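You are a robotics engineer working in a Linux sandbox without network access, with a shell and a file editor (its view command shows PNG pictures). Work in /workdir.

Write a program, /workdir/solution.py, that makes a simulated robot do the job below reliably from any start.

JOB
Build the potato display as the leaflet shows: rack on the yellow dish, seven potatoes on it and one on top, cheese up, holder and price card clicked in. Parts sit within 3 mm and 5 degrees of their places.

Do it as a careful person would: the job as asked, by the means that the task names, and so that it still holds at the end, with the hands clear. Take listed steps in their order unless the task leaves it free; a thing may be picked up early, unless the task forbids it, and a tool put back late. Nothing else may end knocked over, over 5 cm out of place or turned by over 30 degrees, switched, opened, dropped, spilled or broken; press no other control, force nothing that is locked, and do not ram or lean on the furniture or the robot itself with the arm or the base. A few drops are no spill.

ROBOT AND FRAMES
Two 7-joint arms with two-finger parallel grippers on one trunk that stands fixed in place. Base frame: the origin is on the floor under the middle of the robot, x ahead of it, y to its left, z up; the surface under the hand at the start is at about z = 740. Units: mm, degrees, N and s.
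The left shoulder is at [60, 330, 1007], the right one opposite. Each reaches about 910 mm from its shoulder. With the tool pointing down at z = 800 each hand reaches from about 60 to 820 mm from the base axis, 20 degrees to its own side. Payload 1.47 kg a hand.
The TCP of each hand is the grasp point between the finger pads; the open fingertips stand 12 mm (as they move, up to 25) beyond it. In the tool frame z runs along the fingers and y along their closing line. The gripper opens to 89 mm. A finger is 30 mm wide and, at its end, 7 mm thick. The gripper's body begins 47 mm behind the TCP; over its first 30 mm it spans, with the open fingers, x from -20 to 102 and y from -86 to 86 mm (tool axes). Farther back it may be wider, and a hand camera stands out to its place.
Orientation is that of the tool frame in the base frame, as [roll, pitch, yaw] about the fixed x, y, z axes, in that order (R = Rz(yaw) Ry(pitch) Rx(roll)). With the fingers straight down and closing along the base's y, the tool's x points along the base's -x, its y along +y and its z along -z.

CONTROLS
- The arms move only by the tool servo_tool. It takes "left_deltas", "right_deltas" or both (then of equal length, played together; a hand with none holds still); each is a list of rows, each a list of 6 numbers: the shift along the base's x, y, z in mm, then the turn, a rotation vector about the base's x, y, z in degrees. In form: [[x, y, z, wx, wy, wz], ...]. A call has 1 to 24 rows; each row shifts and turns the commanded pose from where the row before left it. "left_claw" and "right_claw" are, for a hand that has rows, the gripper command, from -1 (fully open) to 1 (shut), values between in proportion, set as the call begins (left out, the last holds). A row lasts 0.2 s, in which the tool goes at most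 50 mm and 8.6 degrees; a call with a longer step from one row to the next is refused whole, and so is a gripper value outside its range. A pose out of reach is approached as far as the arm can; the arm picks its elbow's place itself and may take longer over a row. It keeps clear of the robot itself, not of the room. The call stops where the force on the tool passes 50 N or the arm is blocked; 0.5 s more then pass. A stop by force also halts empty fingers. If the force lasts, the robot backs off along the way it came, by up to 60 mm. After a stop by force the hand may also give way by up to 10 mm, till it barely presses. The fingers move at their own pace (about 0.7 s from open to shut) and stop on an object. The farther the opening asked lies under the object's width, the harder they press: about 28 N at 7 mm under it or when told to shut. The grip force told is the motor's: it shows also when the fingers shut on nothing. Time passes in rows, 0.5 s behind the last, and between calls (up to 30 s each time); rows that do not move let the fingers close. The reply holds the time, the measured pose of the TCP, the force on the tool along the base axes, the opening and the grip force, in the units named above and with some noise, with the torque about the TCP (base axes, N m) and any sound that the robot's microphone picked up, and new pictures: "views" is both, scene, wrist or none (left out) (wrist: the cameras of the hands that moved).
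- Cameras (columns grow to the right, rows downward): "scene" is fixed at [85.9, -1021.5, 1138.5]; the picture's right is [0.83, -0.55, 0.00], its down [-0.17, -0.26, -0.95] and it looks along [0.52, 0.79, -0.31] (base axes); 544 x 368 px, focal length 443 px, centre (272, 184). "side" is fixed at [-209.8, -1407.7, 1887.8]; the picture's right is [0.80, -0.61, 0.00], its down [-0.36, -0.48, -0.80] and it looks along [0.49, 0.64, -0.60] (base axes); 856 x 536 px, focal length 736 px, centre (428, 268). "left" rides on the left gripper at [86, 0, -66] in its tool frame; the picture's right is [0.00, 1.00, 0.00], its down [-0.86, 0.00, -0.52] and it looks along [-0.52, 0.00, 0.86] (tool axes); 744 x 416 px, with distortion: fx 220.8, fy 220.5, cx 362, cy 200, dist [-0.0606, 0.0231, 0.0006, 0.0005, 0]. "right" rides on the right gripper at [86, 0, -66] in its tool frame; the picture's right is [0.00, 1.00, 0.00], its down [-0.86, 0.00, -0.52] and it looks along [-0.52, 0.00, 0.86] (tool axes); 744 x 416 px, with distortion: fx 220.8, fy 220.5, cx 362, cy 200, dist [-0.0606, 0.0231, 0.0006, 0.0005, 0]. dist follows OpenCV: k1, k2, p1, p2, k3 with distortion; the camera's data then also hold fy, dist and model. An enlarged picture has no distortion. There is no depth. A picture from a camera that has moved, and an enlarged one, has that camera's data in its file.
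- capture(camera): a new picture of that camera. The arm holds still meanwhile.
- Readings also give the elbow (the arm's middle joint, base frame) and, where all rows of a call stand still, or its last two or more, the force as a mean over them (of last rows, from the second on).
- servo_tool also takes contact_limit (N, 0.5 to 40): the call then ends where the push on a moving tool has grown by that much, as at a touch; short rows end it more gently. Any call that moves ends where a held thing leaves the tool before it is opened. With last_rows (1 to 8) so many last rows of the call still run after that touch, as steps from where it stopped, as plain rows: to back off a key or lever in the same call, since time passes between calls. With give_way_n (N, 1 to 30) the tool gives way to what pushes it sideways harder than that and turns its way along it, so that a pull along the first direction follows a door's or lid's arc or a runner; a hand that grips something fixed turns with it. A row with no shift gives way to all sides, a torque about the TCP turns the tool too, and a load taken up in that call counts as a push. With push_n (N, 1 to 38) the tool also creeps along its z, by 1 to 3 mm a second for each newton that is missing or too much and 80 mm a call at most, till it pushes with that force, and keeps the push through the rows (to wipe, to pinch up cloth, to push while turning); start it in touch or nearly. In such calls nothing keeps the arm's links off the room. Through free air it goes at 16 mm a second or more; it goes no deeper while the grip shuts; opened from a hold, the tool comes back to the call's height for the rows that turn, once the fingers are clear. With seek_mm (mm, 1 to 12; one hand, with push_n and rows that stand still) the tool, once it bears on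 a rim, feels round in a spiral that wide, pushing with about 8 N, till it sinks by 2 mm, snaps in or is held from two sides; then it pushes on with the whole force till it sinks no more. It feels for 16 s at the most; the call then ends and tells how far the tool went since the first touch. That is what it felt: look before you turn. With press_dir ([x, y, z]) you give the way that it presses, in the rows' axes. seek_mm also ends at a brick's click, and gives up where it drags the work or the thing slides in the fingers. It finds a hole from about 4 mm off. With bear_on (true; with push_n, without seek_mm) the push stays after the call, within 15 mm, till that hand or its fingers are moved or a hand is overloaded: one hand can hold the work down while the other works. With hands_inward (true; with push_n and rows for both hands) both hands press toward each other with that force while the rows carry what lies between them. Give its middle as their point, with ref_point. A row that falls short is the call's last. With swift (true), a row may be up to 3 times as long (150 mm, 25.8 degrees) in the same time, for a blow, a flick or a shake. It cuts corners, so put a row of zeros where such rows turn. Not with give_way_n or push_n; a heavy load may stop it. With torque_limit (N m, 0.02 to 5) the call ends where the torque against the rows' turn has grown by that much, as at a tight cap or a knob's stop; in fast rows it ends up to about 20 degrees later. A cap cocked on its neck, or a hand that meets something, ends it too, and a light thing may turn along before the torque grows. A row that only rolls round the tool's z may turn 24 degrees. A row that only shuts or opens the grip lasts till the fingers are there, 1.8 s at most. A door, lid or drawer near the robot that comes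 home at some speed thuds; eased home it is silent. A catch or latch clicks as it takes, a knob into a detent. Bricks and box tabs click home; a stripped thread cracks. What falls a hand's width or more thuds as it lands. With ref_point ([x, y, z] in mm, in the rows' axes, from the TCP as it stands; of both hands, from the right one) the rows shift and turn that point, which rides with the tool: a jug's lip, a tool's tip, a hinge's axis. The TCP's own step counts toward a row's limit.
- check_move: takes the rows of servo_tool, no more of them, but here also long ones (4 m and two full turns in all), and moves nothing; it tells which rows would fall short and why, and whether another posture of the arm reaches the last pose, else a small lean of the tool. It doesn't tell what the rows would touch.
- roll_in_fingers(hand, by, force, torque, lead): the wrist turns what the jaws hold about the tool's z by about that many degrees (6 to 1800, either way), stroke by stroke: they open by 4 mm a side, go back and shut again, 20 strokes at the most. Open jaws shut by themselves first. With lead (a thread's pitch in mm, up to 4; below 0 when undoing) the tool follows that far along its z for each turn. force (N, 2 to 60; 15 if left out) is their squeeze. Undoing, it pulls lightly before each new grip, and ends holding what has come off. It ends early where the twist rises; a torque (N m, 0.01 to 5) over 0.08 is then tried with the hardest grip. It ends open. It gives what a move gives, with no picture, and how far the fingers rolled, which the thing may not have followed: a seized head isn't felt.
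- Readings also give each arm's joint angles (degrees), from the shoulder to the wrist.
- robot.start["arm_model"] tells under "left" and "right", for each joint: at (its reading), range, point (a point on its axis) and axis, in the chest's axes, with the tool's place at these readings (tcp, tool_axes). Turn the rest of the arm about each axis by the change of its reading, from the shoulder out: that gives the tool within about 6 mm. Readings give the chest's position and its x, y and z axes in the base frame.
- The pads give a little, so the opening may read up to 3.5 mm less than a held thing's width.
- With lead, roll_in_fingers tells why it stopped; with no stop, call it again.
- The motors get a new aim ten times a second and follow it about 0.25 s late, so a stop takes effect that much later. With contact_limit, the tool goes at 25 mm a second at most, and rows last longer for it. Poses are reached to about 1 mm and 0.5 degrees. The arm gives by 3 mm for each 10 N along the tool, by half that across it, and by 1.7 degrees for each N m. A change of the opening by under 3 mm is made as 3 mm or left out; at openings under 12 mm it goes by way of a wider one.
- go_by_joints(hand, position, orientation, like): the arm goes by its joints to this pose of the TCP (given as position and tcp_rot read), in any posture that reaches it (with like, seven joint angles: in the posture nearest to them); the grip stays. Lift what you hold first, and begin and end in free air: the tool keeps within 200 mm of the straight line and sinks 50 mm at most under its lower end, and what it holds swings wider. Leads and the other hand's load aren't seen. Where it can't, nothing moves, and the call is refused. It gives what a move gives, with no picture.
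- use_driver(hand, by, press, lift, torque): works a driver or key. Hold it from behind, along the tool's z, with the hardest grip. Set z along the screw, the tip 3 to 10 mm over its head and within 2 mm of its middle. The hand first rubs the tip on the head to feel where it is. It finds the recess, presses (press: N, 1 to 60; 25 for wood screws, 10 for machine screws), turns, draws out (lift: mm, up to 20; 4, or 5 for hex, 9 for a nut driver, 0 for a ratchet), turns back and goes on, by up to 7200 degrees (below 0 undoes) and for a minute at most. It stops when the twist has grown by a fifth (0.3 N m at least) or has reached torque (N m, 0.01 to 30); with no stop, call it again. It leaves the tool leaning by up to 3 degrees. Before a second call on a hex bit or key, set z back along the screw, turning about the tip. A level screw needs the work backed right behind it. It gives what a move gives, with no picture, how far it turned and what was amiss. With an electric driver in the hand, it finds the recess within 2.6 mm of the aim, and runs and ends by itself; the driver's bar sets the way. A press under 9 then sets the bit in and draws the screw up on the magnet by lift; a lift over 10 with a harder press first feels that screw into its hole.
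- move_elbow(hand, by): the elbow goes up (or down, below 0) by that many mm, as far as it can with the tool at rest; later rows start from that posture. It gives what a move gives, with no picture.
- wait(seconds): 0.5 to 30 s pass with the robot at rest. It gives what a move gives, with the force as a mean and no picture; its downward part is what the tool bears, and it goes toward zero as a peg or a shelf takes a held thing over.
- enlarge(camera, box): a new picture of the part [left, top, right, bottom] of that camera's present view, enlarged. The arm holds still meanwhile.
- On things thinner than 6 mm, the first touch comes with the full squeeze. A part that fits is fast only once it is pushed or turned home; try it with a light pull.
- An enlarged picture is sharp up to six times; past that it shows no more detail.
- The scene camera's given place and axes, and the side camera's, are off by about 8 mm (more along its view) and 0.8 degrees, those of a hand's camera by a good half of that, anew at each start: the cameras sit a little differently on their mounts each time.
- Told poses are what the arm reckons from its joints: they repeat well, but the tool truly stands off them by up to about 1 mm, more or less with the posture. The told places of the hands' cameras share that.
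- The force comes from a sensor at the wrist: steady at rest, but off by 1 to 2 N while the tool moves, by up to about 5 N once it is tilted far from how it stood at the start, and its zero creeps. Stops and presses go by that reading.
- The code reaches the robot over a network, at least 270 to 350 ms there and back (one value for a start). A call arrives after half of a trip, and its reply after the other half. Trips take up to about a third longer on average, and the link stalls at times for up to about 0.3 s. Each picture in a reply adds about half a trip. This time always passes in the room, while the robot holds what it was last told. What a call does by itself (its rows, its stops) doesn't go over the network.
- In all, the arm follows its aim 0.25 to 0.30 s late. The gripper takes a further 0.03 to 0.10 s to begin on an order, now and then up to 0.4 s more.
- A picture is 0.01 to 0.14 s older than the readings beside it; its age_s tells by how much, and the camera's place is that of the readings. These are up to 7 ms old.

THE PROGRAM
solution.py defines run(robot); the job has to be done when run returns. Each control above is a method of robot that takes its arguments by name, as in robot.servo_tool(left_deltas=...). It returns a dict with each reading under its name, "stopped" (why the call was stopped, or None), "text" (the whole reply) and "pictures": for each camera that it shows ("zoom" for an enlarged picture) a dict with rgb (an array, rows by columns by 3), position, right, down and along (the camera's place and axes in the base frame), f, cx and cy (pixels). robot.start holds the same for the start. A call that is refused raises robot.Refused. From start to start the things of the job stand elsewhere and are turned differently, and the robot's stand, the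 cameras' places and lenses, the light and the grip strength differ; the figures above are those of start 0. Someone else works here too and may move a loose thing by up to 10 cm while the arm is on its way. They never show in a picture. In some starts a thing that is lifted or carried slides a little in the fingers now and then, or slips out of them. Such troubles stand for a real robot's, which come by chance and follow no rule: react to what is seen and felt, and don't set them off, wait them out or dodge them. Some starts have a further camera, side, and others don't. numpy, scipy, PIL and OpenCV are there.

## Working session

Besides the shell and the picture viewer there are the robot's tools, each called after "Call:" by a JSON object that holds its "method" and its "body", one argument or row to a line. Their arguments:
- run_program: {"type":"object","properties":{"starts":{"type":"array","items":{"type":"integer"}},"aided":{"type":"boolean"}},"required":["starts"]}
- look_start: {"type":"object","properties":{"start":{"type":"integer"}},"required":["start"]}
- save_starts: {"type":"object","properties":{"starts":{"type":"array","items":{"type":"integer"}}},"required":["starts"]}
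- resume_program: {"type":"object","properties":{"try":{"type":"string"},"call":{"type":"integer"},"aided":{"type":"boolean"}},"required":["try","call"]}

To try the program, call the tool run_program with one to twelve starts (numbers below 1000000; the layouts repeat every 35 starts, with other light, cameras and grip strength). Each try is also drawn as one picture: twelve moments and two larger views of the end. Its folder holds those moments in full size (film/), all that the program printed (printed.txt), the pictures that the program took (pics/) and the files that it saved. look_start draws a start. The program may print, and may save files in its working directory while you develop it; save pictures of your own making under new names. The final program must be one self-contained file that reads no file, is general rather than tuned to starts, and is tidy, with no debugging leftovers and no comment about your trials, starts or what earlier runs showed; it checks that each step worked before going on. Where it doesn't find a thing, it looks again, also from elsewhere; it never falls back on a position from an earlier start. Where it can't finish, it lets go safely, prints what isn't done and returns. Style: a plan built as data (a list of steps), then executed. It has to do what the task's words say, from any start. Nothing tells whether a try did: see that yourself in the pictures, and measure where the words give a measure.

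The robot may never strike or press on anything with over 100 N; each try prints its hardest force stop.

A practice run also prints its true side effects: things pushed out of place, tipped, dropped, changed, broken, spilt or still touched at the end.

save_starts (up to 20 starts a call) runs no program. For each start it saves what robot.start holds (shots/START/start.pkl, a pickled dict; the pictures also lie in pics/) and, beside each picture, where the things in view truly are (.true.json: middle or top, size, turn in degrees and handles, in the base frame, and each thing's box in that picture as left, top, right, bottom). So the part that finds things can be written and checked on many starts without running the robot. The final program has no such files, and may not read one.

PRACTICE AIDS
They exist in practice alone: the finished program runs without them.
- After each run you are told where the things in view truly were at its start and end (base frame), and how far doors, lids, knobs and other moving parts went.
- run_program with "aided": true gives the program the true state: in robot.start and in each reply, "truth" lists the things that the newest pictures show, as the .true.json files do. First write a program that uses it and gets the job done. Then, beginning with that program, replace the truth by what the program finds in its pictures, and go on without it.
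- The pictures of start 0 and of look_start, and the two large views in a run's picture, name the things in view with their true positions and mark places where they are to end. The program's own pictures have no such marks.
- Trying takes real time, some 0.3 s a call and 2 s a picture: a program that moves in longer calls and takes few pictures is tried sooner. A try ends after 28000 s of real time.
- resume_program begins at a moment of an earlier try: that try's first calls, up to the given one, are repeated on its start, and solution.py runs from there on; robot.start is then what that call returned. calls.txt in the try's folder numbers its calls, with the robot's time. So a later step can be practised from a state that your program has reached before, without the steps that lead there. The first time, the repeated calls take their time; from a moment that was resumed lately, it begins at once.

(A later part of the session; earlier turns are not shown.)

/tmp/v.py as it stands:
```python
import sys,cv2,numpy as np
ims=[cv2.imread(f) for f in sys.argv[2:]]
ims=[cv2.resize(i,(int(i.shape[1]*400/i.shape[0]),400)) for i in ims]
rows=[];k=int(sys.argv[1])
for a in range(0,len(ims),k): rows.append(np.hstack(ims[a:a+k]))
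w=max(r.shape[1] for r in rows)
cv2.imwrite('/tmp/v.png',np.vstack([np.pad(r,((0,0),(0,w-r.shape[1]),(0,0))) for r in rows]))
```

```bash
cd /workdir/dev; grep -n -A75 "ACT price card" ../runs/071_start7/log.txt | cut -c1-220 | head -150
```

```text
213:ACT price card clicked in #709 1061s R [-18, 22, 44, 93, -27, 55, 34] [208, -339, 1265]
214-    127_findblock_rz see_block (813.0 -352.0 768.0 yaw -117.5 tilt 0.0) 0.94 T(813 -353 754 yaw -117 tilt 0)
215-    127_findblock_rz see_outline (786.4 -403.3 746.0 yaw -117.4 tilt 0.0) 1.00 
216-    128_takecard_rw see_outline (813.4 -351.0 768.0 yaw -117.6 tilt 0.0) 0.64 
217-  DROP card (750.3 -361.4 964.2 yaw -107.8 tilt 0.1)
218-    ! #728 setcard 1091s r [750.2, -361.3, 1037.1] [0.5, 0.3, -0.4] 26.7 [-50, 60, 67, 61, 1, 71, -80] heard: thud
219-  TROUBLE #730 ['x', 'setcard'] the right hand was stopped
220:ACT price card clicked in #739 1105s R [-47, 59, 67, 56, 1, 75, -78] [272, -490, 1142]
221-    129_findblock_rz see_block (812.9 -352.5 768.0 yaw -117.5 tilt 0.0) 0.89 T(813 -353 754 yaw -117 tilt 0)
222-    129_findblock_rz see_outline None 0.46 
223-    129_findblock_rz see_outline (782.7 -386.7 779.7 yaw -117.5 tilt 0.2) 0.73 
224-    131_findfallen_rz see_lying_card (784.8 -274.7 741.6 yaw -120.8 tilt 0.7) 1.00 T(785 -275 741 yaw -121 tilt 90)
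225-    132_setcard_rz see_outline (197.4 -648.5 740.0 yaw -0.0 tilt 0.0) 1.00 
226-    132_setcard_rz see_table_corner (197.4 -648.5 740.0 yaw -0.0 tilt 0.0) 1.00 
227-    DRAG to [ 745. -344.] spin -149
228-    133_findfallen_rz see_lying_card (761.8 -310.8 741.6 yaw -120.7 tilt 0.3) 1.00 T(762 -312 741 yaw -121 tilt 90)
229-    DRAG to [ 722. -380.] spin -149
230-    134_findfallen_rz see_lying_card (743.3 -342.2 741.8 yaw -131.6 tilt 0.3) 1.00 T(744 -343 741 yaw -132 tilt 90)
231-    DRAG to [ 653. -472.] spin -138
232-    135_findfallen_rz see_lying_card (690.7 -408.9 742.2 yaw -168.0 tilt 0.3) 1.00 T(691 -410 741 yaw -168 tilt 90)
233-    DRAG to [ 297. -597.] spin -102
234-    136_findfallen_rz see_lying_card (613.3 -438.4 741.6 yaw 159.6 tilt 0.1) 1.00 T(614 -439 741 yaw 160 tilt 90)
235-    DRAG to [ 297. -597.] spin -70
236-    137_findfallen_rz see_lying_card (534.6 -467.2 741.6 yaw 116.2 tilt 0.9) 1.00 T(536 -468 741 yaw 116 tilt 90)
237-    DRAG to [ 297. -597.] spin -26
238-    138_findfallen_rz see_lying_card (453.3 -503.9 741.9 yaw 86.1 tilt 1.0) 1.00 T(454 -505 741 yaw 86 tilt 90)
239-    DRAG to [ 297. -597.] spin 4
240-    139_findfallen_rz see_lying_card (373.9 -549.5 741.8 yaw 91.8 tilt 1.1) 1.00 T(375 -550 741 yaw 92 tilt 90)
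241-    DRAG to [ 297. -597.] spin -2
242-    140_findfallen_rz see_lying_card (304.1 -591.7 741.9 yaw 92.0 tilt 1.0) 1.00 T(305 -592 741 yaw 92 tilt 90)
243-    DRAG to [ 224. -596.] spin -2
244-    141_findfallen_rz see_lying_card (231.7 -591.7 741.9 yaw 88.9 tilt 0.7) 1.00 T(233 -593 741 yaw 89 tilt 90)
245-    DRAG to [ 207. -596.] spin 1
246-    142_findfallen_rz see_lying_card (214.4 -595.7 741.9 yaw 90.6 tilt 0.7) 1.00 T(215 -597 741 yaw 91 tilt 90)
247-    DRAG to [ 207. -596.] spin -1
248-    143_findfallen_rz see_lying_card (211.3 -598.1 742.0 yaw 90.2 tilt 0.8) 1.00 T(212 -599 741 yaw 90 tilt 90)
249-    joints #889 1412s right [-101, 29, -3, 113, 38, 122, 111] [146.1, -619.0, 941.5] None
250-    joints #901 1436s right [-31, -24, -15, 134, -6, 69, 47] [297.6, -596.1, 999.9] None
251-    144_lineupcard_lz see_outline (734.4 -149.0 818.5 yaw -88.3 tilt 0.1) 0.65 
252-    144_lineupcard_lz see_outline (733.3 -147.8 963.9 yaw -88.3 tilt 0.2) 1.00 
253-    in hand card [-1.0, 0.0, -3.9, -0.0, 0.3, 0.0]
254-    145_lineupcard_lz see_outline (734.4 -149.0 818.5 yaw -88.3 tilt 0.0) 0.64 
255-    145_lineupcard_lz see_outline (734.4 -148.7 965.1 yaw -88.3 tilt 0.2) 1.00 
256-    in hand card [-0.2, 0.0, 0.5, -0.0, -0.0, 0.0]
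257-    ! #926 clickin 1480s r [733.8, -146.2, 1027.9] [0.2, 1.0, -0.2] 2.0 [10, 50, -20, 46, 59, 91, -98] stopped in row 19 (right hand): the force on the tool changed by as much as was asked; the commanded pose now lie
258-    146_lineupcard_lz see_outline (734.3 -148.8 818.6 yaw -88.3 tilt 0.0) 0.65 
259-    146_lineupcard_lz see_outline (734.5 -148.4 957.8 yaw -88.3 tilt 0.2) 0.99 
260-    in hand card [0.1, -0.0, -0.2, 0.0, 0.0, 0.0]
261-    ! #937 clickin 1496s r [734.1, -145.6, 1027.8] [0.1, 0.8, -0.1] 2.0 [9, 50, -19, 46, 59, 91, -97] stopped in row 20 (right hand): the force on the tool changed by as much as was asked; the commanded pose now lies
262-    ! #938 clickin 1514s r [733.3, -145.3, 1027.4] [-0.1, 1.2, 7.9] 2.0 [8, 49, -17, 48, 57, 90, -98] the right tool went since the first touch: [-0.3, 0.7, -0.5]
263-    147_lineupcard_lz see_outline (734.4 -149.4 817.8 yaw -88.3 tilt 0.2) 0.78 
264-    147_lineupcard_lz see_outline (734.2 -147.3 958.8 yaw -88.3 tilt 0.7) 1.00 
265-    in hand card [-0.4, -0.0, 1.2, 0.0, -0.5, 0.0]
266-    148_lineupcard_lz see_outline (734.4 -149.6 817.8 yaw -88.3 tilt 0.1) 0.74 
267-    148_lineupcard_lz see_outline (735.4 -150.0 963.6 yaw -88.4 tilt 0.6) 1.00 
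268-    in hand card [0.0, -0.0, 0.2, 0.0, 0.1, 0.0]
269-    149_lineupcard_lz see_outline (734.4 -149.6 817.8 yaw -88.3 tilt 0.2) 0.78 
270-    149_lineupcard_lz see_outline (734.6 -150.2 963.5 yaw -88.5 tilt 0.3) 1.00 
271-    in hand card [-0.0, -0.0, -0.4, 0.0, -0.1, -0.0]
272-    ! #970 clickin 1553s r [734.6, -148.1, 1027.4] [0.3, 0.9, -0.1] 2.0 [7, 49, -15, 46, 56, 90, -98] stopped in row 20 (right hand): the force on the tool changed by as much as was asked; the commanded pose now lies
273-    ! #971 clickin 1570s r [734.7, -147.4, 1027.3] [-0.1, 0.9, 7.2] 2.0 [7, 48, -13, 48, 55, 88, -98] the right tool went since the first touch: [0.0, 0.8, -0.5]
274-    150_lineupcard_lz see_outline (734.4 -149.5 818.0 yaw -88.3 tilt 0.0) 0.64 
275-    150_lineupcard_lz see_outline (735.9 -150.3 958.8 yaw -88.3 tilt 0.8) 1.00 
276-    in hand card [1.5, -0.0, 0.4, 0.0, -0.6, 0.0]
277-    151_lineupcard_lz see_outline (734.4 -149.3 818.0 yaw -88.3 tilt 0.1) 0.69 
278-    151_lineupcard_lz see_outline (734.9 -150.0 964.3 yaw -88.3 tilt 0.4) 1.00 
279-    in hand card [0.0, 0.0, 0.2, -0.0, -0.2, -0.0]
280-    152_lineupcard_lz see_outline (734.4 -149.4 818.0 yaw -88.3 tilt 0.1) 0.67 
281-    152_lineupcard_lz see_outline (734.7 -149.8 964.4 yaw -88.2 tilt 0.1) 1.00 
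282-    in hand card [-0.2, -0.0, 0.0, -0.0, 0.0, 0.0]
283-    ! #1003 clickin 1610s r [734.0, -148.6, 1027.0] [0.1, 0.7, 0.3] 2.0 [6, 49, -12, 47, 54, 89, -97] stopped in row 19 (right hand): the force on the tool changed by as much as was asked; the commanded pose now lies
284-    ! #1004 clickin 1627s r [734.0, -148.1, 1026.5] [-0.1, 0.5, 7.5] 2.0 [5, 48, -9, 48, 53, 88, -97] the right tool went since the first touch: [0.2, 0.7, -0.6]
285-  TROUBLE #1008 ['x', 'setcard', 'clickin'] the card does not click in
286-    ! #1019 recover 1651s r [785.9, -406.3, 847.4] [0.2, 0.8, 0.0] 2.0 [-12, 58, -11, 60, 60, 68, -107] stopped in row 11 (right hand): the force on the tool changed by as much as was asked; the commanded pose now li
287-  TROUBLE #1019 ['x', 'recover'] something is in the way
288:ACT price card clicked in #1021 1656s R [-16, 47, -11, 48, 54, 85, -92] [296, -410, 1170]
289-    153_lineupcard_lz see_outline (734.4 -149.4 818.0 yaw -88.3 tilt 0.1) 0.74 
290-    153_lineupcard_lz see_outline (734.0 -149.3 967.1 yaw -88.2 tilt 0.6) 1.00 
291-    in hand card [1.1, -0.0, 0.5, -0.0, -0.8, 0.0]
292-    ! #1034 clickin 1676s r [734.5, -149.2, 1026.3] [0.4, 0.8, 0.2] 2.0 [2, 49, -3, 47, 49, 87, -96] stopped in row 19 (right hand): the force on the tool changed by as much as was asked; the commanded pose now lies 
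293-    154_lineupcard_lz see_outline (734.4 -149.3 818.0 yaw -88.3 tilt 0.5) 0.72 
294-    154_lineupcard_lz see_outline (735.3 -150.0 957.9 yaw -88.1 tilt 0.4) 1.00 
295-    in hand card [-0.9, -0.0, -0.1, -0.0, -0.3, 0.0]
296-    155_lineupcard_lz see_outline (734.4 -149.4 818.0 yaw -88.3 tilt 0.5) 0.74 
297-    155_lineupcard_lz see_outline (734.6 -150.8 964.5 yaw -88.2 tilt 0.3) 1.00 
298-    in hand card [-0.0, -0.0, 0.2, -0.0, -0.1, 0.0]
299-    ! #1050 clickin 1698s r [734.2, -149.4, 1026.4] [0.2, 0.9, 0.3] 2.0 [1, 48, -2, 48, 48, 87, -96] stopped in row 18 (right hand): the force on the tool changed by as much as was asked; the commanded pose now lies 
300-    ! #1051 clickin 1715s r [735.0, -148.8, 1025.8] [0.0, 0.5, 6.8] 2.0 [0, 50, 0, 46, 47, 88, -96] the right tool went since the first touch: [0.6, 0.9, -0.7]
301-    156_lineupcard_lz see_outline (734.4 -149.6 817.8 yaw -88.3 tilt 0.3) 0.72 
302-    156_lineupcard_lz see_outline (735.1 -150.9 959.1 yaw -88.0 tilt 0.4) 1.00 
303-    in hand card [1.6, 0.0, 0.7, -0.0, -0.8, 0.0]
304-    157_lineupcard_lz see_outline (734.4 -149.6 817.8 yaw -88.3 tilt 0.3) 0.75 
305-    157_lineupcard_lz see_outline (734.8 -150.5 963.7 yaw -88.0 tilt 0.4) 1.00 
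306-    in hand card [-0.3, 0.0, -0.2, -0.0, -0.0, 0.0]
307-    ! #1074 clickin 1745s r [734.6, -150.1, 1025.8] [0.3, 1.1, -0.2] 2.0 [0, 48, 1, 49, 47, 86, -97] stopped in row 21 (right hand): the force on the tool changed by as much as was asked; the commanded pose now lies 
308-    ! #1075 clickin 1763s r [734.6, -149.4, 1025.2] [0.3, 1.0, 6.7] 2.0 [-1, 47, 2, 51, 47, 84, -97] the right tool went since the first touch: [0.1, 0.7, -0.5]
309-    158_lineupcard_lz see_outline (734.4 -149.7 817.7 yaw -88.3 tilt 0.4) 0.80 
310-    158_lineupcard_lz see_outline (735.6 -151.1 958.4 yaw -89.0 tilt 0.4) 1.00 
311-    in hand card [1.3, -0.1, 0.7, 0.0, -0.9, 0.0]
312-    159_lineupcard_lz see_outline (734.4 -149.7 817.8 yaw -88.3 tilt 0.4) 0.80 
313-    159_lineupcard_lz see_outline (733.5 -149.4 963.7 yaw -88.3 tilt 0.4) 1.00 
314-    in hand card [-0.6, -0.0, 0.1, 0.0, -0.1, -0.0]
315-    160_lineupcard_lz see_outline (734.4 -149.7 817.8 yaw -88.3 tilt 0.4) 0.81 
316-    160_lineupcard_lz see_outline (734.5 -151.0 963.7 yaw -88.4 tilt 0.4) 1.00 
317-    in hand card [0.4, -0.0, -0.3, 0.0, -0.0, -0.0]
318-    ! #1101 clickin 1795s r [734.7, -150.3, 1025.5] [0.3, 0.8, -0.1] 2.0 [-2, 48, 3, 49, 46, 85, -96] stopped in row 19 (right hand): the force on the tool changed by as much as was asked; the commanded pose now lies
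319-    ! #1102 clickin 1813s r [735.1, -149.7, 1024.6] [0.1, 1.0, 7.5] 2.0 [-2, 47, 5, 52, 46, 84, -97] the right tool went since the first touch: [0.2, 0.4, -0.6]
320-  TROUBLE #1106 ['x', 'setcard', 'clickin'] the card does not click in
321-    ! #1117 recover 1838s r [785.6, -406.8, 845.6] [0.3, 0.6, -0.6] 2.0 [-19, 57, 1, 61, 54, 65, -107] stopped in row 11 (right hand): the force on the tool changed by as much as was asked; the commanded pose now lie
322-  TROUBLE #1117 ['x', 'recover'] something is in the way
323:ACT price card clicked in #1119 1842s R [-22, 47, 1, 49, 48, 81, -91] [292, -424, 1168]
324-    161_lineupcard_lz see_outline (734.4 -149.2 817.8 yaw -88.3 tilt 0.8) 0.81 
325-    161_lineupcard_lz see_outline (733.5 -151.5 968.1 yaw -88.0 tilt 1.0) 1.00 
326-    in hand card [0.8, 0.0, 0.9, -0.0, -1.7, 0.0]
327-    162_lineupcard_lz see_outline (734.4 -149.5 817.8 yaw -88.3 tilt 0.7) 0.80 
328-    162_lineupcard_lz see_outline (734.5 -151.6 963.2 yaw -88.3 tilt 0.7) 1.00 
329-    in hand card [0.2, -0.0, -0.2, 0.0, 0.1, 0.0]
330-    ! #1138 clickin 1870s r [734.2, -151.7, 1024.9] [0.7, 0.8, -0.6] 2.0 [-5, 48, 9, 51, 44, 84, -96] stopped in row 19 (right hand): the force on the tool changed by as much as was asked; the commanded pose now lies
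331-    163_lineupcard_lz see_outline (734.4 -149.2 817.9 yaw -88.3 tilt 1.1) 0.81 
332-    163_lineupcard_lz see_outline (734.3 -151.5 957.5 yaw -88.3 tilt 0.7) 1.00 
333-    in hand card [-0.5, -0.0, -0.1, 0.0, -0.5, 0.0]
334-    ! #1149 clickin 1886s r [734.8, -152.3, 1024.6] [0.6, 0.9, -0.2] 2.0 [-5, 49, 9, 50, 44, 84, -96] stopped in row 19 (right hand): the force on the tool changed by as much as was asked; the commanded pose now lies
335-    ! #1150 clickin 1903s r [734.8, -151.6, 1023.7] [0.5, 1.3, 6.7] 2.0 [-6, 48, 11, 52, 44, 82, -97] the right tool went since the first touch: [-0.1, 0.4, -0.7]
336-    164_lineupcard_lz see_outline (734.4 -149.5 817.7 yaw -88.3 tilt 1.0) 0.81 
337-    164_lineupcard_lz see_outline (735.0 -152.2 958.6 yaw -88.6 tilt 0.5) 1.00 
338-    in hand card [1.6, -0.1, 0.9, 0.0, -1.2, 0.0]
339-    165_lineupcard_lz see_outline (734.4 -149.5 817.7 yaw -88.3 tilt 1.0) 0.81 
340-    165_lineupcard_lz see_outline (733.6 -151.8 963.5 yaw -88.2 tilt 1.2) 1.00 
341-    in hand card [0.1, 0.0, -0.1, -0.0, 0.0, -0.0]
342-    166_lineupcard_lz see_outline (734.4 -149.4 817.8 yaw -88.3 tilt 1.1) 0.81 
343-    166_lineupcard_lz see_outline (734.5 -152.3 963.7 yaw -88.7 tilt 1.2) 1.00 
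344-    in hand card [-0.1, -0.0, -0.1, 0.0, -0.1, -0.0]
345-    ! #1182 clickin 1942s r [735.1, -153.1, 1024.1] [0.8, 0.7, -0.5] 2.0 [-7, 49, 12, 50, 44, 84, -97] stopped in row 20 (right hand): the force on the tool changed by as much as was asked; the commanded pose now lie
346-    ! #1183 clickin 1960s r [736.0, -152.0, 1023.1] [0.2, -0.2, 6.1] 2.0 [-7, 51, 13, 48, 42, 85, -96] the right tool went since the first touch: [1.0, 1.0, -0.8]
347-    167_lineupcard_lz see_outline (734.4 -149.8 817.8 yaw -88.3 tilt 0.2) 0.75 
348-    167_lineupcard_lz see_outline (735.8 -153.8 958.6 yaw -87.1 tilt 0.2) 1.00 
349-    in hand card [3.8, 0.1, 0.8, -0.0, -0.7, 0.0]
350-    168_lineupcard_lz see_outline (734.4 -149.7 817.8 yaw -88.3 tilt 0.3) 0.76 
351-    168_lineupcard_lz see_outline (734.5 -150.5 963.8 yaw -88.6 tilt 0.4) 1.00 
352-    in hand card [-0.2, -0.0, -0.5, 0.0, -0.1, 0.0]
353-    ! #1206 clickin 1989s r [735.5, -150.5, 1023.2] [0.3, 0.6, 0.0] 2.0 [-8, 49, 14, 52, 43, 82, -97] stopped in row 19 (right hand): the force on the tool changed by as much as was asked; the commanded pose now lies
354-    ! #1207 clickin 2007s r [734.9, -149.0, 1022.6] [0.1, 0.4, 6.9] 2.0 [-8, 48, 15, 54, 43, 81, -97] the right tool went since the first touch: [-0.1, 1.0, -0.7]
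355-  TROUBLE #1211 ['x', 'setcard', 'clickin'] the card does not click in
356-    ! #1221 recover 2031s r [785.5, -407.3, 843.6] [0.5, 0.5, -0.4] 2.0 [-25, 59, 10, 62, 52, 63, -109] stopped in row 10 (right hand): the force on the tool changed by as much as was asked; the commanded pose now li
357-  TROUBLE #1221 ['x', 'recover'] something is in the way
358:ACT price card clicked in #1223 2036s R [-27, 49, 10, 49, 46, 80, -91] [290, -439, 1160]
359-    169_lineupcard_lz see_outline (734.4 -149.5 818.0 yaw -88.3 tilt 0.2) 0.72 
360-    169_lineupcard_lz see_outline (734.5 -151.6 967.7 yaw -88.4 tilt 1.1) 1.00 
361-    in hand card [2.1, -0.0, 0.9, 0.0, -1.1, 0.0]
362-    170_lineupcard_lz see_outline (734.4 -149.7 817.9 yaw -88.3 tilt 0.1) 0.71 
```

```bash
cd /workdir/runs/071_start7; ls | head -30; ls pics | grep -E "^(14[3-9]|128|131)" | head -40; grep -n "CARD_SEAT\|^BAR\|CARD_LYING\|CARD_STAND" /workdir/dev/p0_head.py /workdir/dev/p4_sign.py | head -20
```

```text
001_lookfortray_lw.json
001_lookfortray_lw.png
002_calibrate_lw.json
002_calibrate_lw.png
003_calibrate_lz.json
003_calibrate_lz.png
004_calibrate_lz.json
004_calibrate_lz.png
005_calibrate_lz.json
005_calibrate_lz.png
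006_calibrate_lz.json
006_calibrate_lz.png
007_calibrate_lz.json
007_calibrate_lz.png
008_calibrate_lz.json
008_calibrate_lz.png
009_calibrate_lw.json
009_calibrate_lw.png
010_calibrate_lz.json
010_calibrate_lz.png
011_calibrate_rz.json
011_calibrate_rz.png
012_calibrate_rz.json
012_calibrate_rz.png
013_calibrate_rz.json
013_calibrate_rz.png
014_calibrate_rz.json
014_calibrate_rz.png
015_calibrate_rz.json
015_calibrate_rz.png
1317_zoom.json
1317_zoom.png
1433_zoom.json
1433_zoom.png
1442_zoom.json
1442_zoom.png
1458_zoom.json
1458_zoom.png
1467_zoom.json
1467_zoom.png
1482_zoom.json
1482_zoom.png
1491_zoom.json
1491_zoom.png
/workdir/dev/p0_head.py:49:BAR = (-48.5, -4.5, 115), (48.5, 4.5, 131)
/workdir/dev/p0_head.py:50:BAR_FRONT = (-48.5, -4.5, 115), (48.5, -4.2, 131)
/workdir/dev/p4_sign.py:5:HOLDER_STAND, CARD_STAND = level(-57.5, 0, -22), level(57.5, 0, -22)
/workdir/dev/p4_sign.py:7:CARD_LYING = frame(turn('x', -90)) @ level(0, 0, -35, 180)
/workdir/dev/p4_sign.py:116:    guess = block @ CARD_STAND
/workdir/dev/p4_sign.py:185:    for start in [pose @ CARD_LYING for pose in spot_cards(view, block) if apart(pose, guess) < 90][:6]:
/workdir/dev/p4_sign.py:188:        if card is not None and may_lie(card @ inv(CARD_LYING), block):
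/workdir/dev/p4_sign.py:189:            ends = [card @ inv(CARD_LYING) @ level(0, 0, 0, yaw) for yaw in (0, 180)]
```

```bash
cd /workdir/dev; cat p4_sign.py
```

```text
# ---------------------------------------------------------------- seeing the block, the holder and the card

HOLDER_STAND, CARD_STAND = level(-57.5, 0, -22), level(57.5, 0, -22)
HOLDER_LYING = frame(turn('x', -88.5)) @ level(0, 0, -123)
CARD_LYING = frame(turn('x', -90)) @ level(0, 0, -35, 180)
CARD_FACE = frame(turn('x', 90), (0, 0, 32))
CARD_CORNERS = np.array([(-45, 35, 0), (45, 35, 0), (45, -35, 0), (-45, -35, 0)], float)


def silhouette(box, eye, spacing=4):
    """The outline of a box (lowest and highest corner) as seen from a point; the box lies on the same side all round."""
    box, edges = np.array(box, float), []
    for axis, side in itertools.product(range(3), (0, 1)):
        if (eye[axis] - box[side, axis]) * (2 * side - 1) > 0:
            corners = [np.roll((side, u, v), axis) for u, v in ((0, 0), (1, 0), (1, 1), (0, 1))][::2 * side - 1]
            edges += loop(np.array([box[corner, range(3)] for corner in corners]))
    pairs = [(tuple(a), tuple(b)) for a, b in edges]
    return outline([(a, b) for a, b in pairs if (b, a) not in pairs], spacing)


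def hidden(points, box, eye):
    """Which points lie behind a box as seen from a point."""
    with np.errstate(divide='ignore'):
        cuts = (np.array(box, float)[:, None] - eye) / (points[:, :3] - eye)
    enter, leave = cuts.min(0).max(1), cuts.max(0).min(1)
    return (enter < leave) & (enter < 1)


def eye_in(view, pose):
    return apply(inv(pose), view.pose[:3, 3])


def block_model(view, pose):
    return silhouette(BLOCK, eye_in(view, pose), 6)


def bar_model(view, pose, lowest=0, box=BAR):
    """The bar's outline above a height; its short ends, which tell where it lies lengthwise, count threefold."""
    edges = silhouette(box, eye_in(view, pose), 3)
    return np.repeat(edges, np.where(np.abs(edges[:, 3]) < 0.5, 3, 1) * (edges[:, 2] >= lowest), 0)


def tip_model(view, pose):
    edges = silhouette(STEM, eye_in(view, pose), 1)
    return edges[edges[:, 2] < 4]


def holder_model(view, pose, lowest, box=BAR):
    """The bar's outline, and that of the stem above a height, which runs the other way as the stem is the lighter."""
    eye = eye_in(view, pose)
    bar, stem = bar_model(view, pose, 0, box), silhouette(STEM, eye, 2.5)
    stem = stem[(stem[:, 2] >= lowest) & (stem[:, 2] < STEM[1][2] - 2) & ~hidden(stem, BAR, eye)]
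    return np.r_[bar * (1, 1, 1, -1, -1, -1), stem]


def card_model(view, pose, lowest):
    edges = silhouette(CARD, eye_in(view, pose), 3)
    return edges[edges[:, 2] >= lowest]


def see_card_at_bar(view, holder, guesses, lowest):
    """The pose of a card in the plane of the holder's bar, going by its edges above a height; or None."""
    likely = guesses[len(guesses) // 2]
    corners = view.project(apply(holder, list(itertools.product(*zip(*BAR)))))
    cv2.fillConvexPoly(view.rgb, cv2.convexHull(corners.astype(np.int32)), (np.nan,) * 3)
    look = view, card_model(view, likely, lowest), likeness(view, likely @ CARD_FACE, (32, 12))
    return see_outline([look], guesses, UPRIGHT, least=0.62)


def spot_block(view):
    """Rough poses of wooden oblongs of the block's size, likeliest first."""
    wood, yaws, scores = table_map(view, np.clip(woodiness(view.rgb), 0, 70), BLOCK_Z - 7, 4), range(-174, 1, 6), []
    for yaw in yaws:
        x, y = np.abs(stencil_axes(160, 4, yaw)) - np.reshape(BLOCK[1][:2], (2, 1, 1))
        inner, outer = (x < -5) & (y < -4), (x < 35) & (y < 34) & ((x > 9) | (y > 14))
        scores.append(np.nan_to_num(stand_out(wood, inner, outer), nan=-1))
    return [level(*table_point(row, column, 4), BLOCK_Z, yaws[np.argmax(scores, 0)[row, column]])
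            for value, row, column in peaks(np.max(scores, 0), 8, 30) if value > 12]


def beyond_block(block, points):
    """Level distance of points from the block."""
    return norm(np.maximum(np.abs(apply(inv(block), points)[..., :2]) - BLOCK[1][:2], 0), axis=-1)


def see_block(view, guess):
    guesses = nearby(guess, x=(28, 4), y=(28, 4), yaw=(12, 3))
    return see_outline([(view, block_model(view, guess), woodiness)], guesses, FLAT, gap=3, least=0.4)


def see_standing_holder(view, block):
    guess = block @ HOLDER_STAND
    guesses = nearby(guess, x=(6, 1.5), y=(6, 1.5), yaw=(8, 4))
    return see_outline([(view, holder_model(view, guess, 26), lightness)], guesses, FLAT)


def see_set_holder(view, seat):
    """The holder near its seat, going by the black top of its bar; or None."""
    looks, light = [(view, bar_model(view, seat, BAR[1][2]), blackness(view))], view.rgb.max(-1)
    holder = see_outline(looks, nearby(seat, x=(4, 2), y=(8, 2), z=(12, 3)), FLAT + ('z',))
    top = view.plan(light, (seat if holder is None else holder) @ level(0, 0, BAR[1][2]), (40, 2), 1)
    return holder if np.median(top) < 0.6 * np.median(light) else None


def see_sign(view, plumb):
    """How the holder leans in its socket, going by what shows of its bar beside the card from above; or None."""
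    edges = bar_model(view, plumb, BAR[1][2])
    look = view, edges[np.abs(edges[:, 1]) > 2], blackness(view)
    return see_outline([look], nearby(plumb, roll=(4, 0.5), pitch=(4, 0.5), yaw=(3, 1.5)), ('roll', 'pitch', 'yaw'))


def see_standing_card(view, block):
    """The card as it stands in its slot, square or askew; or None."""
    guess = block @ CARD_STAND
    looks = [(view, card_model(view, guess, 26), lightness)]
    card = see_outline(looks, nearby(guess, x=(6, 1.5), y=(6, 1.5), yaw=(8, 4)), FLAT, least=0.7)
    if card is None:
        guesses = nearby(guess @ level(0, 0, 50), x=(36, 3), z=(15, 3), pitch=(30, 6))
        card = see_outline(looks, [pose @ level(0, 0, -35) for pose in guesses], ('y',) + UPRIGHT, least=0.7)
    wood, face = (np.median(view.plan(woodiness(view.rgb), plane, (30, 12), 2)) for plane in (
        block @ HOLDER_STAND @ level(0, 0, 22), (guess if card is None else card) @ frame(turn('x', 90), (0, 0, 50))))
    return card if face < wood - 18 else None


# ---------------------------------------------------------------- seeing a fallen holder or card

def spot_holder(view):
    """Rough poses of black oblongs of the size of the holder's bar."""
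    light = table_map(view, view.rgb.max(-1), TABLE_Z + 5, 2).T
    dark = (light < 0.5 * np.nanmedian(light)).astype(np.uint8)
    contours = cv2.findContours(dark, cv2.RETR_LIST, cv2.CHAIN_APPROX_SIMPLE)[0]
    return [level(*table_point(*middle, 2), TABLE_Z + 5, angle + 90 * np.argmax(size))
            for middle, size, angle in map(cv2.minAreaRect, contours) if 38 < max(size) < 60 and 3 < min(size) < 16]


def see_lying_holder(view, guess, block):
    """The pose of the bar of a fallen holder: z leaves its upper face, and y runs from the tip to the bar."""
    eye, black, stances = view.pose[:3, 3], blackness(view, 0.28), [(0, 0)]
    if beyond_block(block, guess[:3, 3]) < 130:
        stances += [(0, -16), (0, -32), (0, -46), (0, -58), (14, 6), (28, 0), (28, 16), (45, 25)]
    for (rise, slope), yaw in itertools.product(stances, (0, 180)):
        start = shifted(guess, *(eye - guess[:3, 3]) * rise / (eye[2] - guess[2, 3])) @ twist((0, 0, 0, 0, 0, yaw))
        lying = twist((0, 0, 0, slope, 0, 0)) @ HOLDER_LYING
        edges = holder_model(view, start @ lying, 40)
        looks = [(view, edges[edges[:, 2] < 113], lightness), (view, bar_model(view, start @ lying), black)]
        guesses = [pose @ lying for pose in nearby(start, x=(12, 3), y=(12, 3), yaw=(12, 3))]
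        holder = see_outline(looks, guesses, AXES, least=0.82)
        if holder is not None:
            return holder @ inv(HOLDER_LYING)
    return None


def card_poses(view, hull):
    """Ways that a card may lie to show as a convex outline, each after its misfit: flat, or as its corners tell."""
    middle, size, angle = cv2.minAreaRect(view.on_plane(view.rays(hull), level(0, 0, TABLE_Z + 2)).astype(np.float32))
    yield norm(np.sort(size) - (70, 90)) / 6, level(*middle, TABLE_Z + 2, angle + 90 * np.argmax(size))
    corners = cv2.approxPolyDP(hull, 0.04 * cv2.arcLength(hull, True), True)
    for points in (CARD_CORNERS, np.roll(CARD_CORNERS, 1, 0)) if len(corners) == 4 else ():
        plain = (view.rays(corners) @ view.pose[:3, :3])[:, :2].copy()
        _, turns, shifts, errors = cv2.solvePnPGeneric(points, plain, np.eye(3), None, flags=cv2.SOLVEPNP_IPPE)
        for spin, shift, error in zip(turns, shifts, errors.ravel()):
            pose = view.pose @ frame(cv2.Rodrigues(spin)[0], shift.ravel())
            yield error * norm(shift) + 20 * abs(apply(pose, points)[:, 2].min() - TABLE_Z) / norm(shift), pose


def may_lie(card, block):
    """Whether a card can rest so: about flat, or leaning on the block."""
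    return tilt_of(card) < (55 if beyond_block(block, card[:3, 3]) < 55 else 15)


def spot_cards(view, block):
    """Rough poses of light things of the card's size that rest on the table or the block, best fit first."""
    light, fits = cv2.GaussianBlur(lightness(view.rgb), (0, 0), 1), []
    for rise in (12, 24, 36, 48):
        mask = cv2.morphologyEx((light > np.median(light) + rise).astype(np.uint8), cv2.MORPH_CLOSE, np.ones((5, 5)))
        hulls = map(cv2.convexHull, cv2.findContours(mask, cv2.RETR_LIST, cv2.CHAIN_APPROX_SIMPLE)[0])
        fits += [fit for hull in hulls if cv2.contourArea(hull) > 200 for fit in card_poses(view, hull)]
    return [pose for misfit, pose in sorted(fits, key=lambda fit: fit[0]) if misfit < 4 and may_lie(pose, block)]


def see_lying_card(view, guess, block):
    """The pose of the middle of a fallen card: z leaves its upper face, and y runs toward its title."""
    for start in [pose @ CARD_LYING for pose in spot_cards(view, block) if apart(pose, guess) < 90][:6]:
        look = view, card_model(view, start, 0), lightness
        card = see_outline([look], nearby(start, x=(4, 4), z=(4, 4)), AXES, least=0.7)
        if card is not None and may_lie(card @ inv(CARD_LYING), block):
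            ends = [card @ inv(CARD_LYING) @ level(0, 0, 0, yaw) for yaw in (0, 180)]
            return min(ends, key=lambda end: view.plan(lightness(view.rgb), end @ level(0, 26, 0), (25, 3), 0.5).mean())
    return None


def see_table_corner(view):
    """The pose of the table's front right corner, or None; x points inward and y along the front edge."""
    edges = outline([((0, 100, 0), (0, 0, 0)), ((0, 0, 0), (80, 0, 0))], 3)
    guesses = nearby(level(*TABLE_CORNER, TABLE_Z), x=(100, 4), y=(180, 4))
    return see_outline([(view, edges, lightness)], guesses, FLAT, gap=4, least=0.62, tries=3)
```

```bash
cd /workdir/runs/071_start7; ls *.png | grep -E "^(14[2-9])" ; python3 /tmp/v.py 2 143_findfallen_rz.png 145_lineupcard_lz.png 146_lineupcard_lz.png 150_lineupcard_lz.png
```

```text
142_findfallen_rz.png
143_findfallen_rz.png
144_lineupcard_lz.png
145_lineupcard_lz.png
146_lineupcard_lz.png
147_lineupcard_lz.png
148_lineupcard_lz.png
149_lineupcard_lz.png
```

View /tmp/v.png

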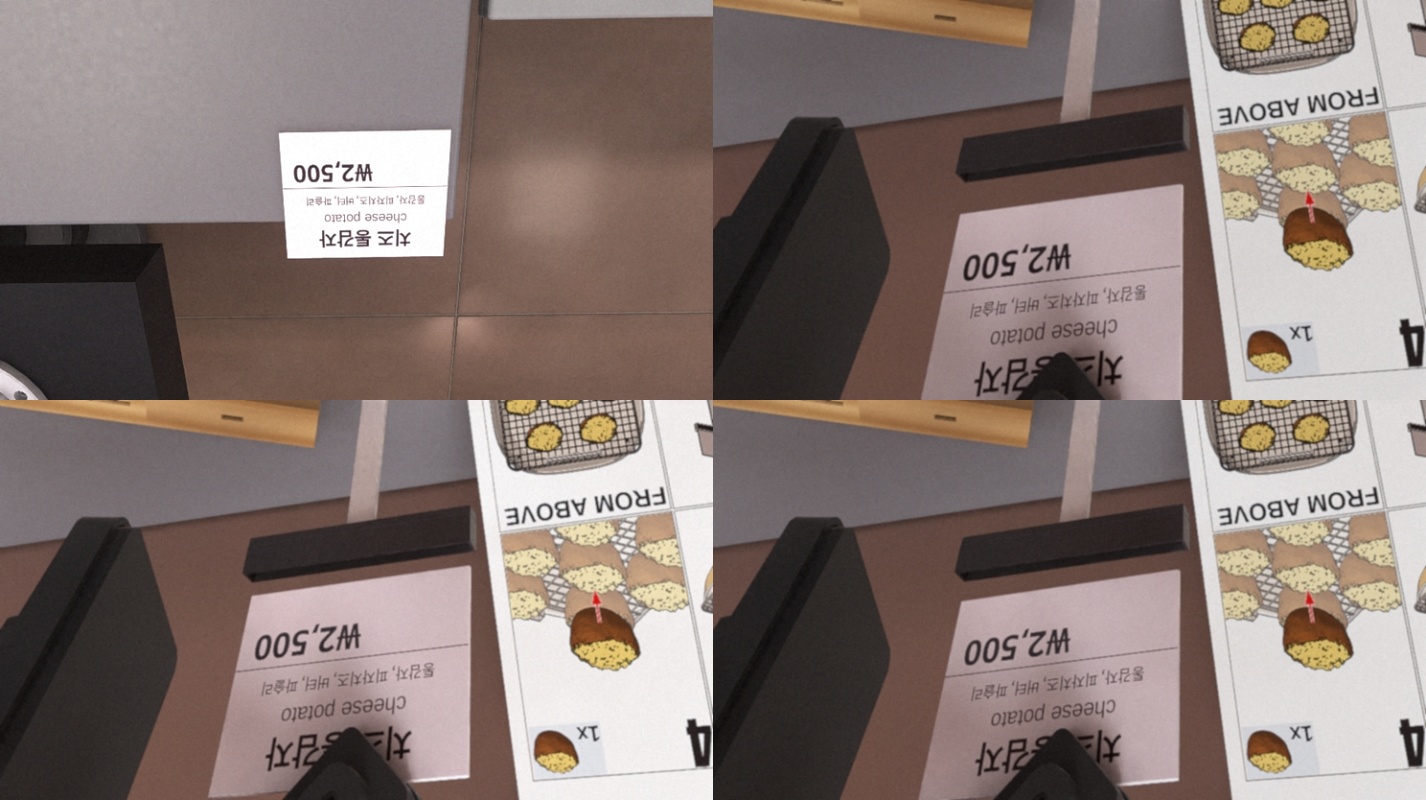

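```bash
cd /workdir/runs/071_start7; grep -n -B2 -A25 "ACT holder" log.txt | cut -c1-200 | head -60; head -c 1500 trace.txt; echo; grep -n "clickin" trace.txt | sed -n 1,30p | cut -c1-400
```

```text
195-    118_findblock_rz see_block (813.2 -352.1 768.0 yaw -117.5 tilt 0.0) 0.92 T(813 -353 754 yaw -117 tilt 0)
196-DONE block still within reach #668 998s
197:ACT holder clicked in #668 998s R [-36, 7, 41, 112, -11, 33, 11] [140, -346, 1293]
198-    119_finddish_rz see_dish (625.6 -147.9 810.7 yaw -88.4 tilt 0.0) 0.92 T(626 -149 776 yaw -88 tilt 0)
199-    119_finddish_rz see_rack (626.3 -148.6 814.6 yaw -88.7 tilt 0.3) 0.68 T(627 -149 820 yaw -89 tilt 0)
200-    120_findblock_rz see_block (813.1 -352.1 768.0 yaw -117.5 tilt 0.0) 0.92 T(813 -353 754 yaw -117 tilt 0)
201-    120_findblock_rz see_outline (837.1 -300.8 746.0 yaw -116.5 tilt 0.0) 0.97 
202-    121_takeholder_rw see_outline (837.5 -301.3 746.0 yaw -115.7 tilt 0.0) 0.62 
203-    123_lineupholder_rz see_outline (706.2 -194.4 872.6 yaw -89.3 tilt 1.0) 0.83 
204-    in hand holder [-0.5, 2.2, 0.1, 1.2, 0.1, -0.4]
205-    124_lineupholder_rw see_rack (626.3 -148.8 814.6 yaw -88.7 tilt 0.3) 0.83 T(627 -149 820 yaw -89 tilt 0)
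206-    124_lineupholder_rw see_outline (734.3 -146.1 845.2 yaw -89.1 tilt 0.1) 0.79 
207-    ! #699 clickin 1047s r [726.1, -146.8, 900.8] [-2.6, -1.0, 8.9] 11.9 [-11, 35, 33, 95, -47, 33, 46] heard: snap
208-    125_finddish_rz see_dish (625.5 -148.0 811.0 yaw -88.4 tilt 0.0) 0.85 T(626 -149 776 yaw -88 tilt 0)
209-    125_finddish_rz see_rack (626.3 -148.7 815.0 yaw -88.7 tilt 0.4) 0.69 T(627 -149 820 yaw -89 tilt 0)
210-    126_holdersits_rz see_outline (734.3 -145.7 815.2 yaw -88.3 tilt 0.0) 1.00 
211-    OFF holdersits [-0.5, 0.5, 0.2, 0.0, 0.0, 0.4] True
212-DONE holder clicked in #709 1061s
213-ACT price card clicked in #709 1061s R [-18, 22, 44, 93, -27, 55, 34] [208, -339, 1265]
214-    127_findblock_rz see_block (813.0 -352.0 768.0 yaw -117.5 tilt 0.0) 0.94 T(813 -353 754 yaw -117 tilt 0)
215-    127_findblock_rz see_outline (786.4 -403.3 746.0 yaw -117.4 tilt 0.0) 1.00 
216-    128_takecard_rw see_outline (813.4 -351.0 768.0 yaw -117.6 tilt 0.0) 0.64 
217-  DROP card (750.3 -361.4 964.2 yaw -107.8 tilt 0.1)
218-    ! #728 setcard 1091s r [750.2, -361.3, 1037.1] [0.5, 0.3, -0.4] 26.7 [-50, 60, 67, 61, 1, 71, -80] heard: thud
219-  TROUBLE #730 ['x', 'setcard'] the right hand was stopped
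220-ACT price card clicked in #739 1105s R [-47, 59, 67, 56, 1, 75, -78] [272, -490, 1142]
221-    129_findblock_rz see_block (812.9 -352.5 768.0 yaw -117.5 tilt 0.0) 0.89 T(813 -353 754 yaw -117 tilt 0)
222-    129_findblock_rz see_outline None 0.46 
1 6 lookfortray r 24 [440.4, -421.1, 1080.5] [179.9, -10.0, 0.0] F [0.0, -0.1, 0.1] w 88.7 [4, -26, -15, 125, -5, 70, -9] None
2 11 lookfortray l 24 [490.1, 161.5, 1032.0] [-180.0, -27.7, -20.2] F [-1.4, -1.0, -0.5] w 88.7 [36, -23, -14, 138, -11, 36, 9] None
3 13 lookfortray l 3 [498.6, 149.5, 1026.7] [-179.9, -30.9, -0.1] F [-0.9, -1.6, -0.7] w 88.7 [26, -19, 0, 137, -23, 36, 42] None
4 14 lookfortray l 1 [498.5, 149.6, 1027.0] [-179.9, -31.0, -0.2] F [-1.1, -1.6, -0.4] w 88.7 [26, -19, 0, 137, -23, 36, 42] None
6 16 calibrate l 3 [503.2, 182.8, 1122.7] [-180.0, -18.3, -0.3] F [-0.5, -0.9, -0.7] w 88.7 [31, -16, -8, 113, -10, 66, 25] None
7 18 calibrate l 1 [503.2, 182.8, 1123.2] [-179.9, -18.3, -0.2] F [-0.7, -1.1, -0.5] w 88.7 [31, -16, -8, 113, -10, 66, 25] None
9 20 calibrate l 1 [503.2, 182.8, 1123.2] [-179.9, -18.3, -0.2] F [-0.6, -1.0, -0.5] w 88.7 [31, -16, -8, 113, -10, 66, 25] None
11 24 calibrate l 14 [511.8, 104.2, 934.2] [-179.7, 0.0, -94.0] F [0.0, -0.1, 0.1] w 88.7 [38, 8, -11, 112, 2, 59, -69] None
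12 26 calibrate l 4 [511.7, 104.7, 845.9] [180.0, 0.1, -93.7] F [-0.1, 0.0, 0.1] w 88.7 [40, 16, -14, 118, 5, 46, -71] None
13 27 calibrate l 1 [511.5, 104.4, 846.2] [-179.9, 0.1, -93.8] F [-0.1, -0.1, 0.0] w 88.7 [40, 16, -14, 119, 5, 46, -71] None
15 29 calibrate l 3 [511.7, 104.5, 899.7] [-179.9, 0.0, -93.8] F [-0.1, -0.3, -0.2] w 88.7 [39, 11, -14, 115, 3, 54, -69] None
16 32 calibrate l 13 [469.0, 12.3, 899.5] [-180.0, -20.3, -13.7] F [-1.1, -1.1, -0.3] w 88.
573:699 1047 clickin r 24 [726.1, -146.8, 900.8] [179.6, -28.8, 2.0] F [-2.6, -1.0, 8.9] w 11.9 [-11, 35, 33, 95, -47, 33, 46] None
777:926 1480 clickin r 22 [733.8, -146.2, 1027.9] [179.2, -44.4, 92.2] F [0.2, 1.0, -0.2] w 2.0 [10, 50, -20, 46, 59, 91, -98] stopped in row 19 (right hand): the force on the tool change
778:927 1481 clickin r 3 [734.2, -147.0, 1038.9] [179.7, -44.7, 91.8] F [0.4, 0.9, -0.8] w 2.0 [8, 51, -20, 43, 60, 93, -96] None
787:937 1496 clickin r 22 [734.1, -145.6, 1027.8] [179.4, -44.4, 92.2] F [0.1, 0.8, -0.1] w 2.0 [9, 50, -19, 46, 59, 91, -97] stopped in row 20 (right hand): the force on the tool change
788:938 1514 clickin r 2 [733.3, -145.3, 1027.4] [179.0, -44.6, 92.2] F [-0.1, 1.2, 7.9] w 2.0 [8, 49, -17, 48, 57, 90, -98] None
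789:939 1515 clickin r 3 [734.1, -146.6, 1033.4] [179.9, -44.3, 91.6] F [0.3, 1.3, -0.4] w 2.0 [8, 50, -16, 44, 56, 92, -96] None
790:940 1516 clickin r 1 [734.0, -146.4, 1033.8] [-180.0, -44.4, 91.6] F [0.3, 1.0, -0.7] w 2.0 [8, 50, -16, 44, 57, 92, -96] None
791:941 1517 clickin r 1 [734.0, -146.4, 1033.7] [-180.0, -44.4, 91.6] F [0.3, 1.0, -0.7] w 2.0 [8, 50, -16, 44, 57, 92, -96] None
792:942 1519 clickin r 2 [733.0, -144.5, 1039.8] [179.0, -44.5, 92.3] F [0.4, 0.9, -0.9] w 2.0 [8, 49, -16, 45, 56, 91, -96] None
817:970 1553 clickin r 22 [734.6, -148.1, 1027.4] [178.9, -44.9, 92.7] F [0.3, 0.9, -0.1] w 2.0 [7, 49, -15, 46, 56, 90, -98] stopped in row 20 (right hand): the force on the tool change
818:971 1570 clickin r 2 [734.7, -147.4, 1027.3] [178.8, -45.3, 92.0] F [-0.1, 0.9, 7.2] w 2.0 [7, 48, -13, 48, 55, 88, -98] None
819:972 1572 clickin r 3 [735.0, -147.7, 1031.7] [179.4, -44.9, 92.1] F [0.4, 0.9, -0.8] w 2.0 [6, 50, -13, 45, 54, 90, -96] None
820:973 1573 clickin r 1 [735.0, -147.7, 1032.0] [179.3, -44.9, 92.1] F [0.4, 0.9, -0.8] w 2.0 [6, 50, -13, 45, 54, 90, -96] None
821:974 1574 clickin r 1 [735.0, -147.7, 1032.0] [179.3, -44.9, 92.1] F [0.4, 0.9, -0.8] w 2.0 [6, 50, -13, 45, 54, 90, -96] None
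822:975 1576 clickin r 2 [734.8, -147.7, 1039.0] [179.0, -45.3, 92.4] F [0.2, 1.0, -1.1] w 2.0 [6, 49, -12, 44, 55, 91, -96] None
847:1003 1610 clickin r 22 [734.0, -148.6, 1027.0] [179.4, -45.7, 92.2] F [0.1, 0.7, 0.3] w 2.0 [6, 49, -12, 47, 54, 89, -97] stopped in row 19 (right hand): the force on the tool change
848:1004 1627 clickin r 2 [734.0, -148.1, 1026.5] [179.2, -46.0, 92.1] F [-0.1, 0.5, 7.5] w 2.0 [5, 48, -9, 48, 53, 88, -97] None
849:1005 1629 clickin r 3 [734.8, -148.4, 1031.6] [179.7, -45.6, 91.7] F [0.6, 1.0, -1.0] w 2.0 [4, 49, -9, 46, 52, 89, -96] None
850:1006 1630 clickin r 1 [734.8, -148.3, 1031.8] [179.7, -45.7, 91.7] F [0.4, 0.9, -0.9] w 2.0 [4, 49, -9, 46, 52, 89, -96] None
851:1007 1631 clickin r 1 [734.8, -148.3, 1031.7] [179.7, -45.7, 91.7] F [0.5, 1.0, -0.9] w 2.0 [4, 49, -9, 46, 52, 89, -96] None
852:1008 1632 clickin r 2 [733.9, -147.8, 1037.5] [179.3, -46.1, 92.0] F [0.3, 0.8, -1.0] w 2.0 [4, 49, -9, 46, 53, 89, -96] None
877:1034 1676 clickin r 22 [734.5, -149.2, 1026.3] [179.6, -46.5, 92.1] F [0.4, 0.8, 0.2] w 2.0 [2, 49, -3, 47, 49, 87, -96] stopped in row 19 (right hand): the force on the tool change
878:1035 1678 clickin r 3 [734.9, -148.2, 1037.4] [179.6, -46.7, 92.0] F [0.6, 0.9, -1.1] w 2.0 [1, 49, -3, 45, 49, 89, -95] None
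891:1050 1698 clickin r 22 [734.2, -149.4, 1026.4] [179.5, -46.7, 92.1] F [0.2, 0.9, 0.3] w 2.0 [1, 48, -2, 48, 48, 87, -96] stopped in row 18 (right hand): the force on the tool change
892:1051 1715 clickin r 2 [735.0, -148.8, 1025.8] [179.5, -47.1, 92.8] F [0.0, 0.5, 6.8] w 2.0 [0, 50, 0, 46, 47, 88, -96] None
893:1052 1717 clickin r 3 [735.1, -149.8, 1029.3] [179.6, -47.1, 92.2] F [0.4, 0.9, -1.0] w 2.0 [0, 49, 0, 46, 47, 87, -96] None
894:1053 1718 clickin r 1 [735.1, -149.7, 1029.6] [179.6, -47.1, 92.2] F [0.4, 0.9, -0.9] w 2.0 [0, 49, 0, 46, 47, 87, -96] None
895:1054 1719 clickin r 1 [735.1, -149.7, 1029.6] [179.6, -47.1, 92.2] F [0.3, 1.0, -1.0] w 2.0 [0, 49, 0, 46, 47, 87, -96] None
896:1055 1720 clickin r 2 [734.8, -148.4, 1038.1] [179.6, -47.1, 92.3] F [0.6, 0.9, -1.0] w 2.0 [0, 50, 0, 45, 47, 88, -94] None
913:1074 1745 clickin r 22 [734.6, -150.1, 1025.8] [179.2, -47.8, 92.3] F [0.3, 1.1, -0.2] w 2.0 [0, 48, 1, 49, 47, 86, -97] stopped in row 21 (right hand): the force on the tool change
```

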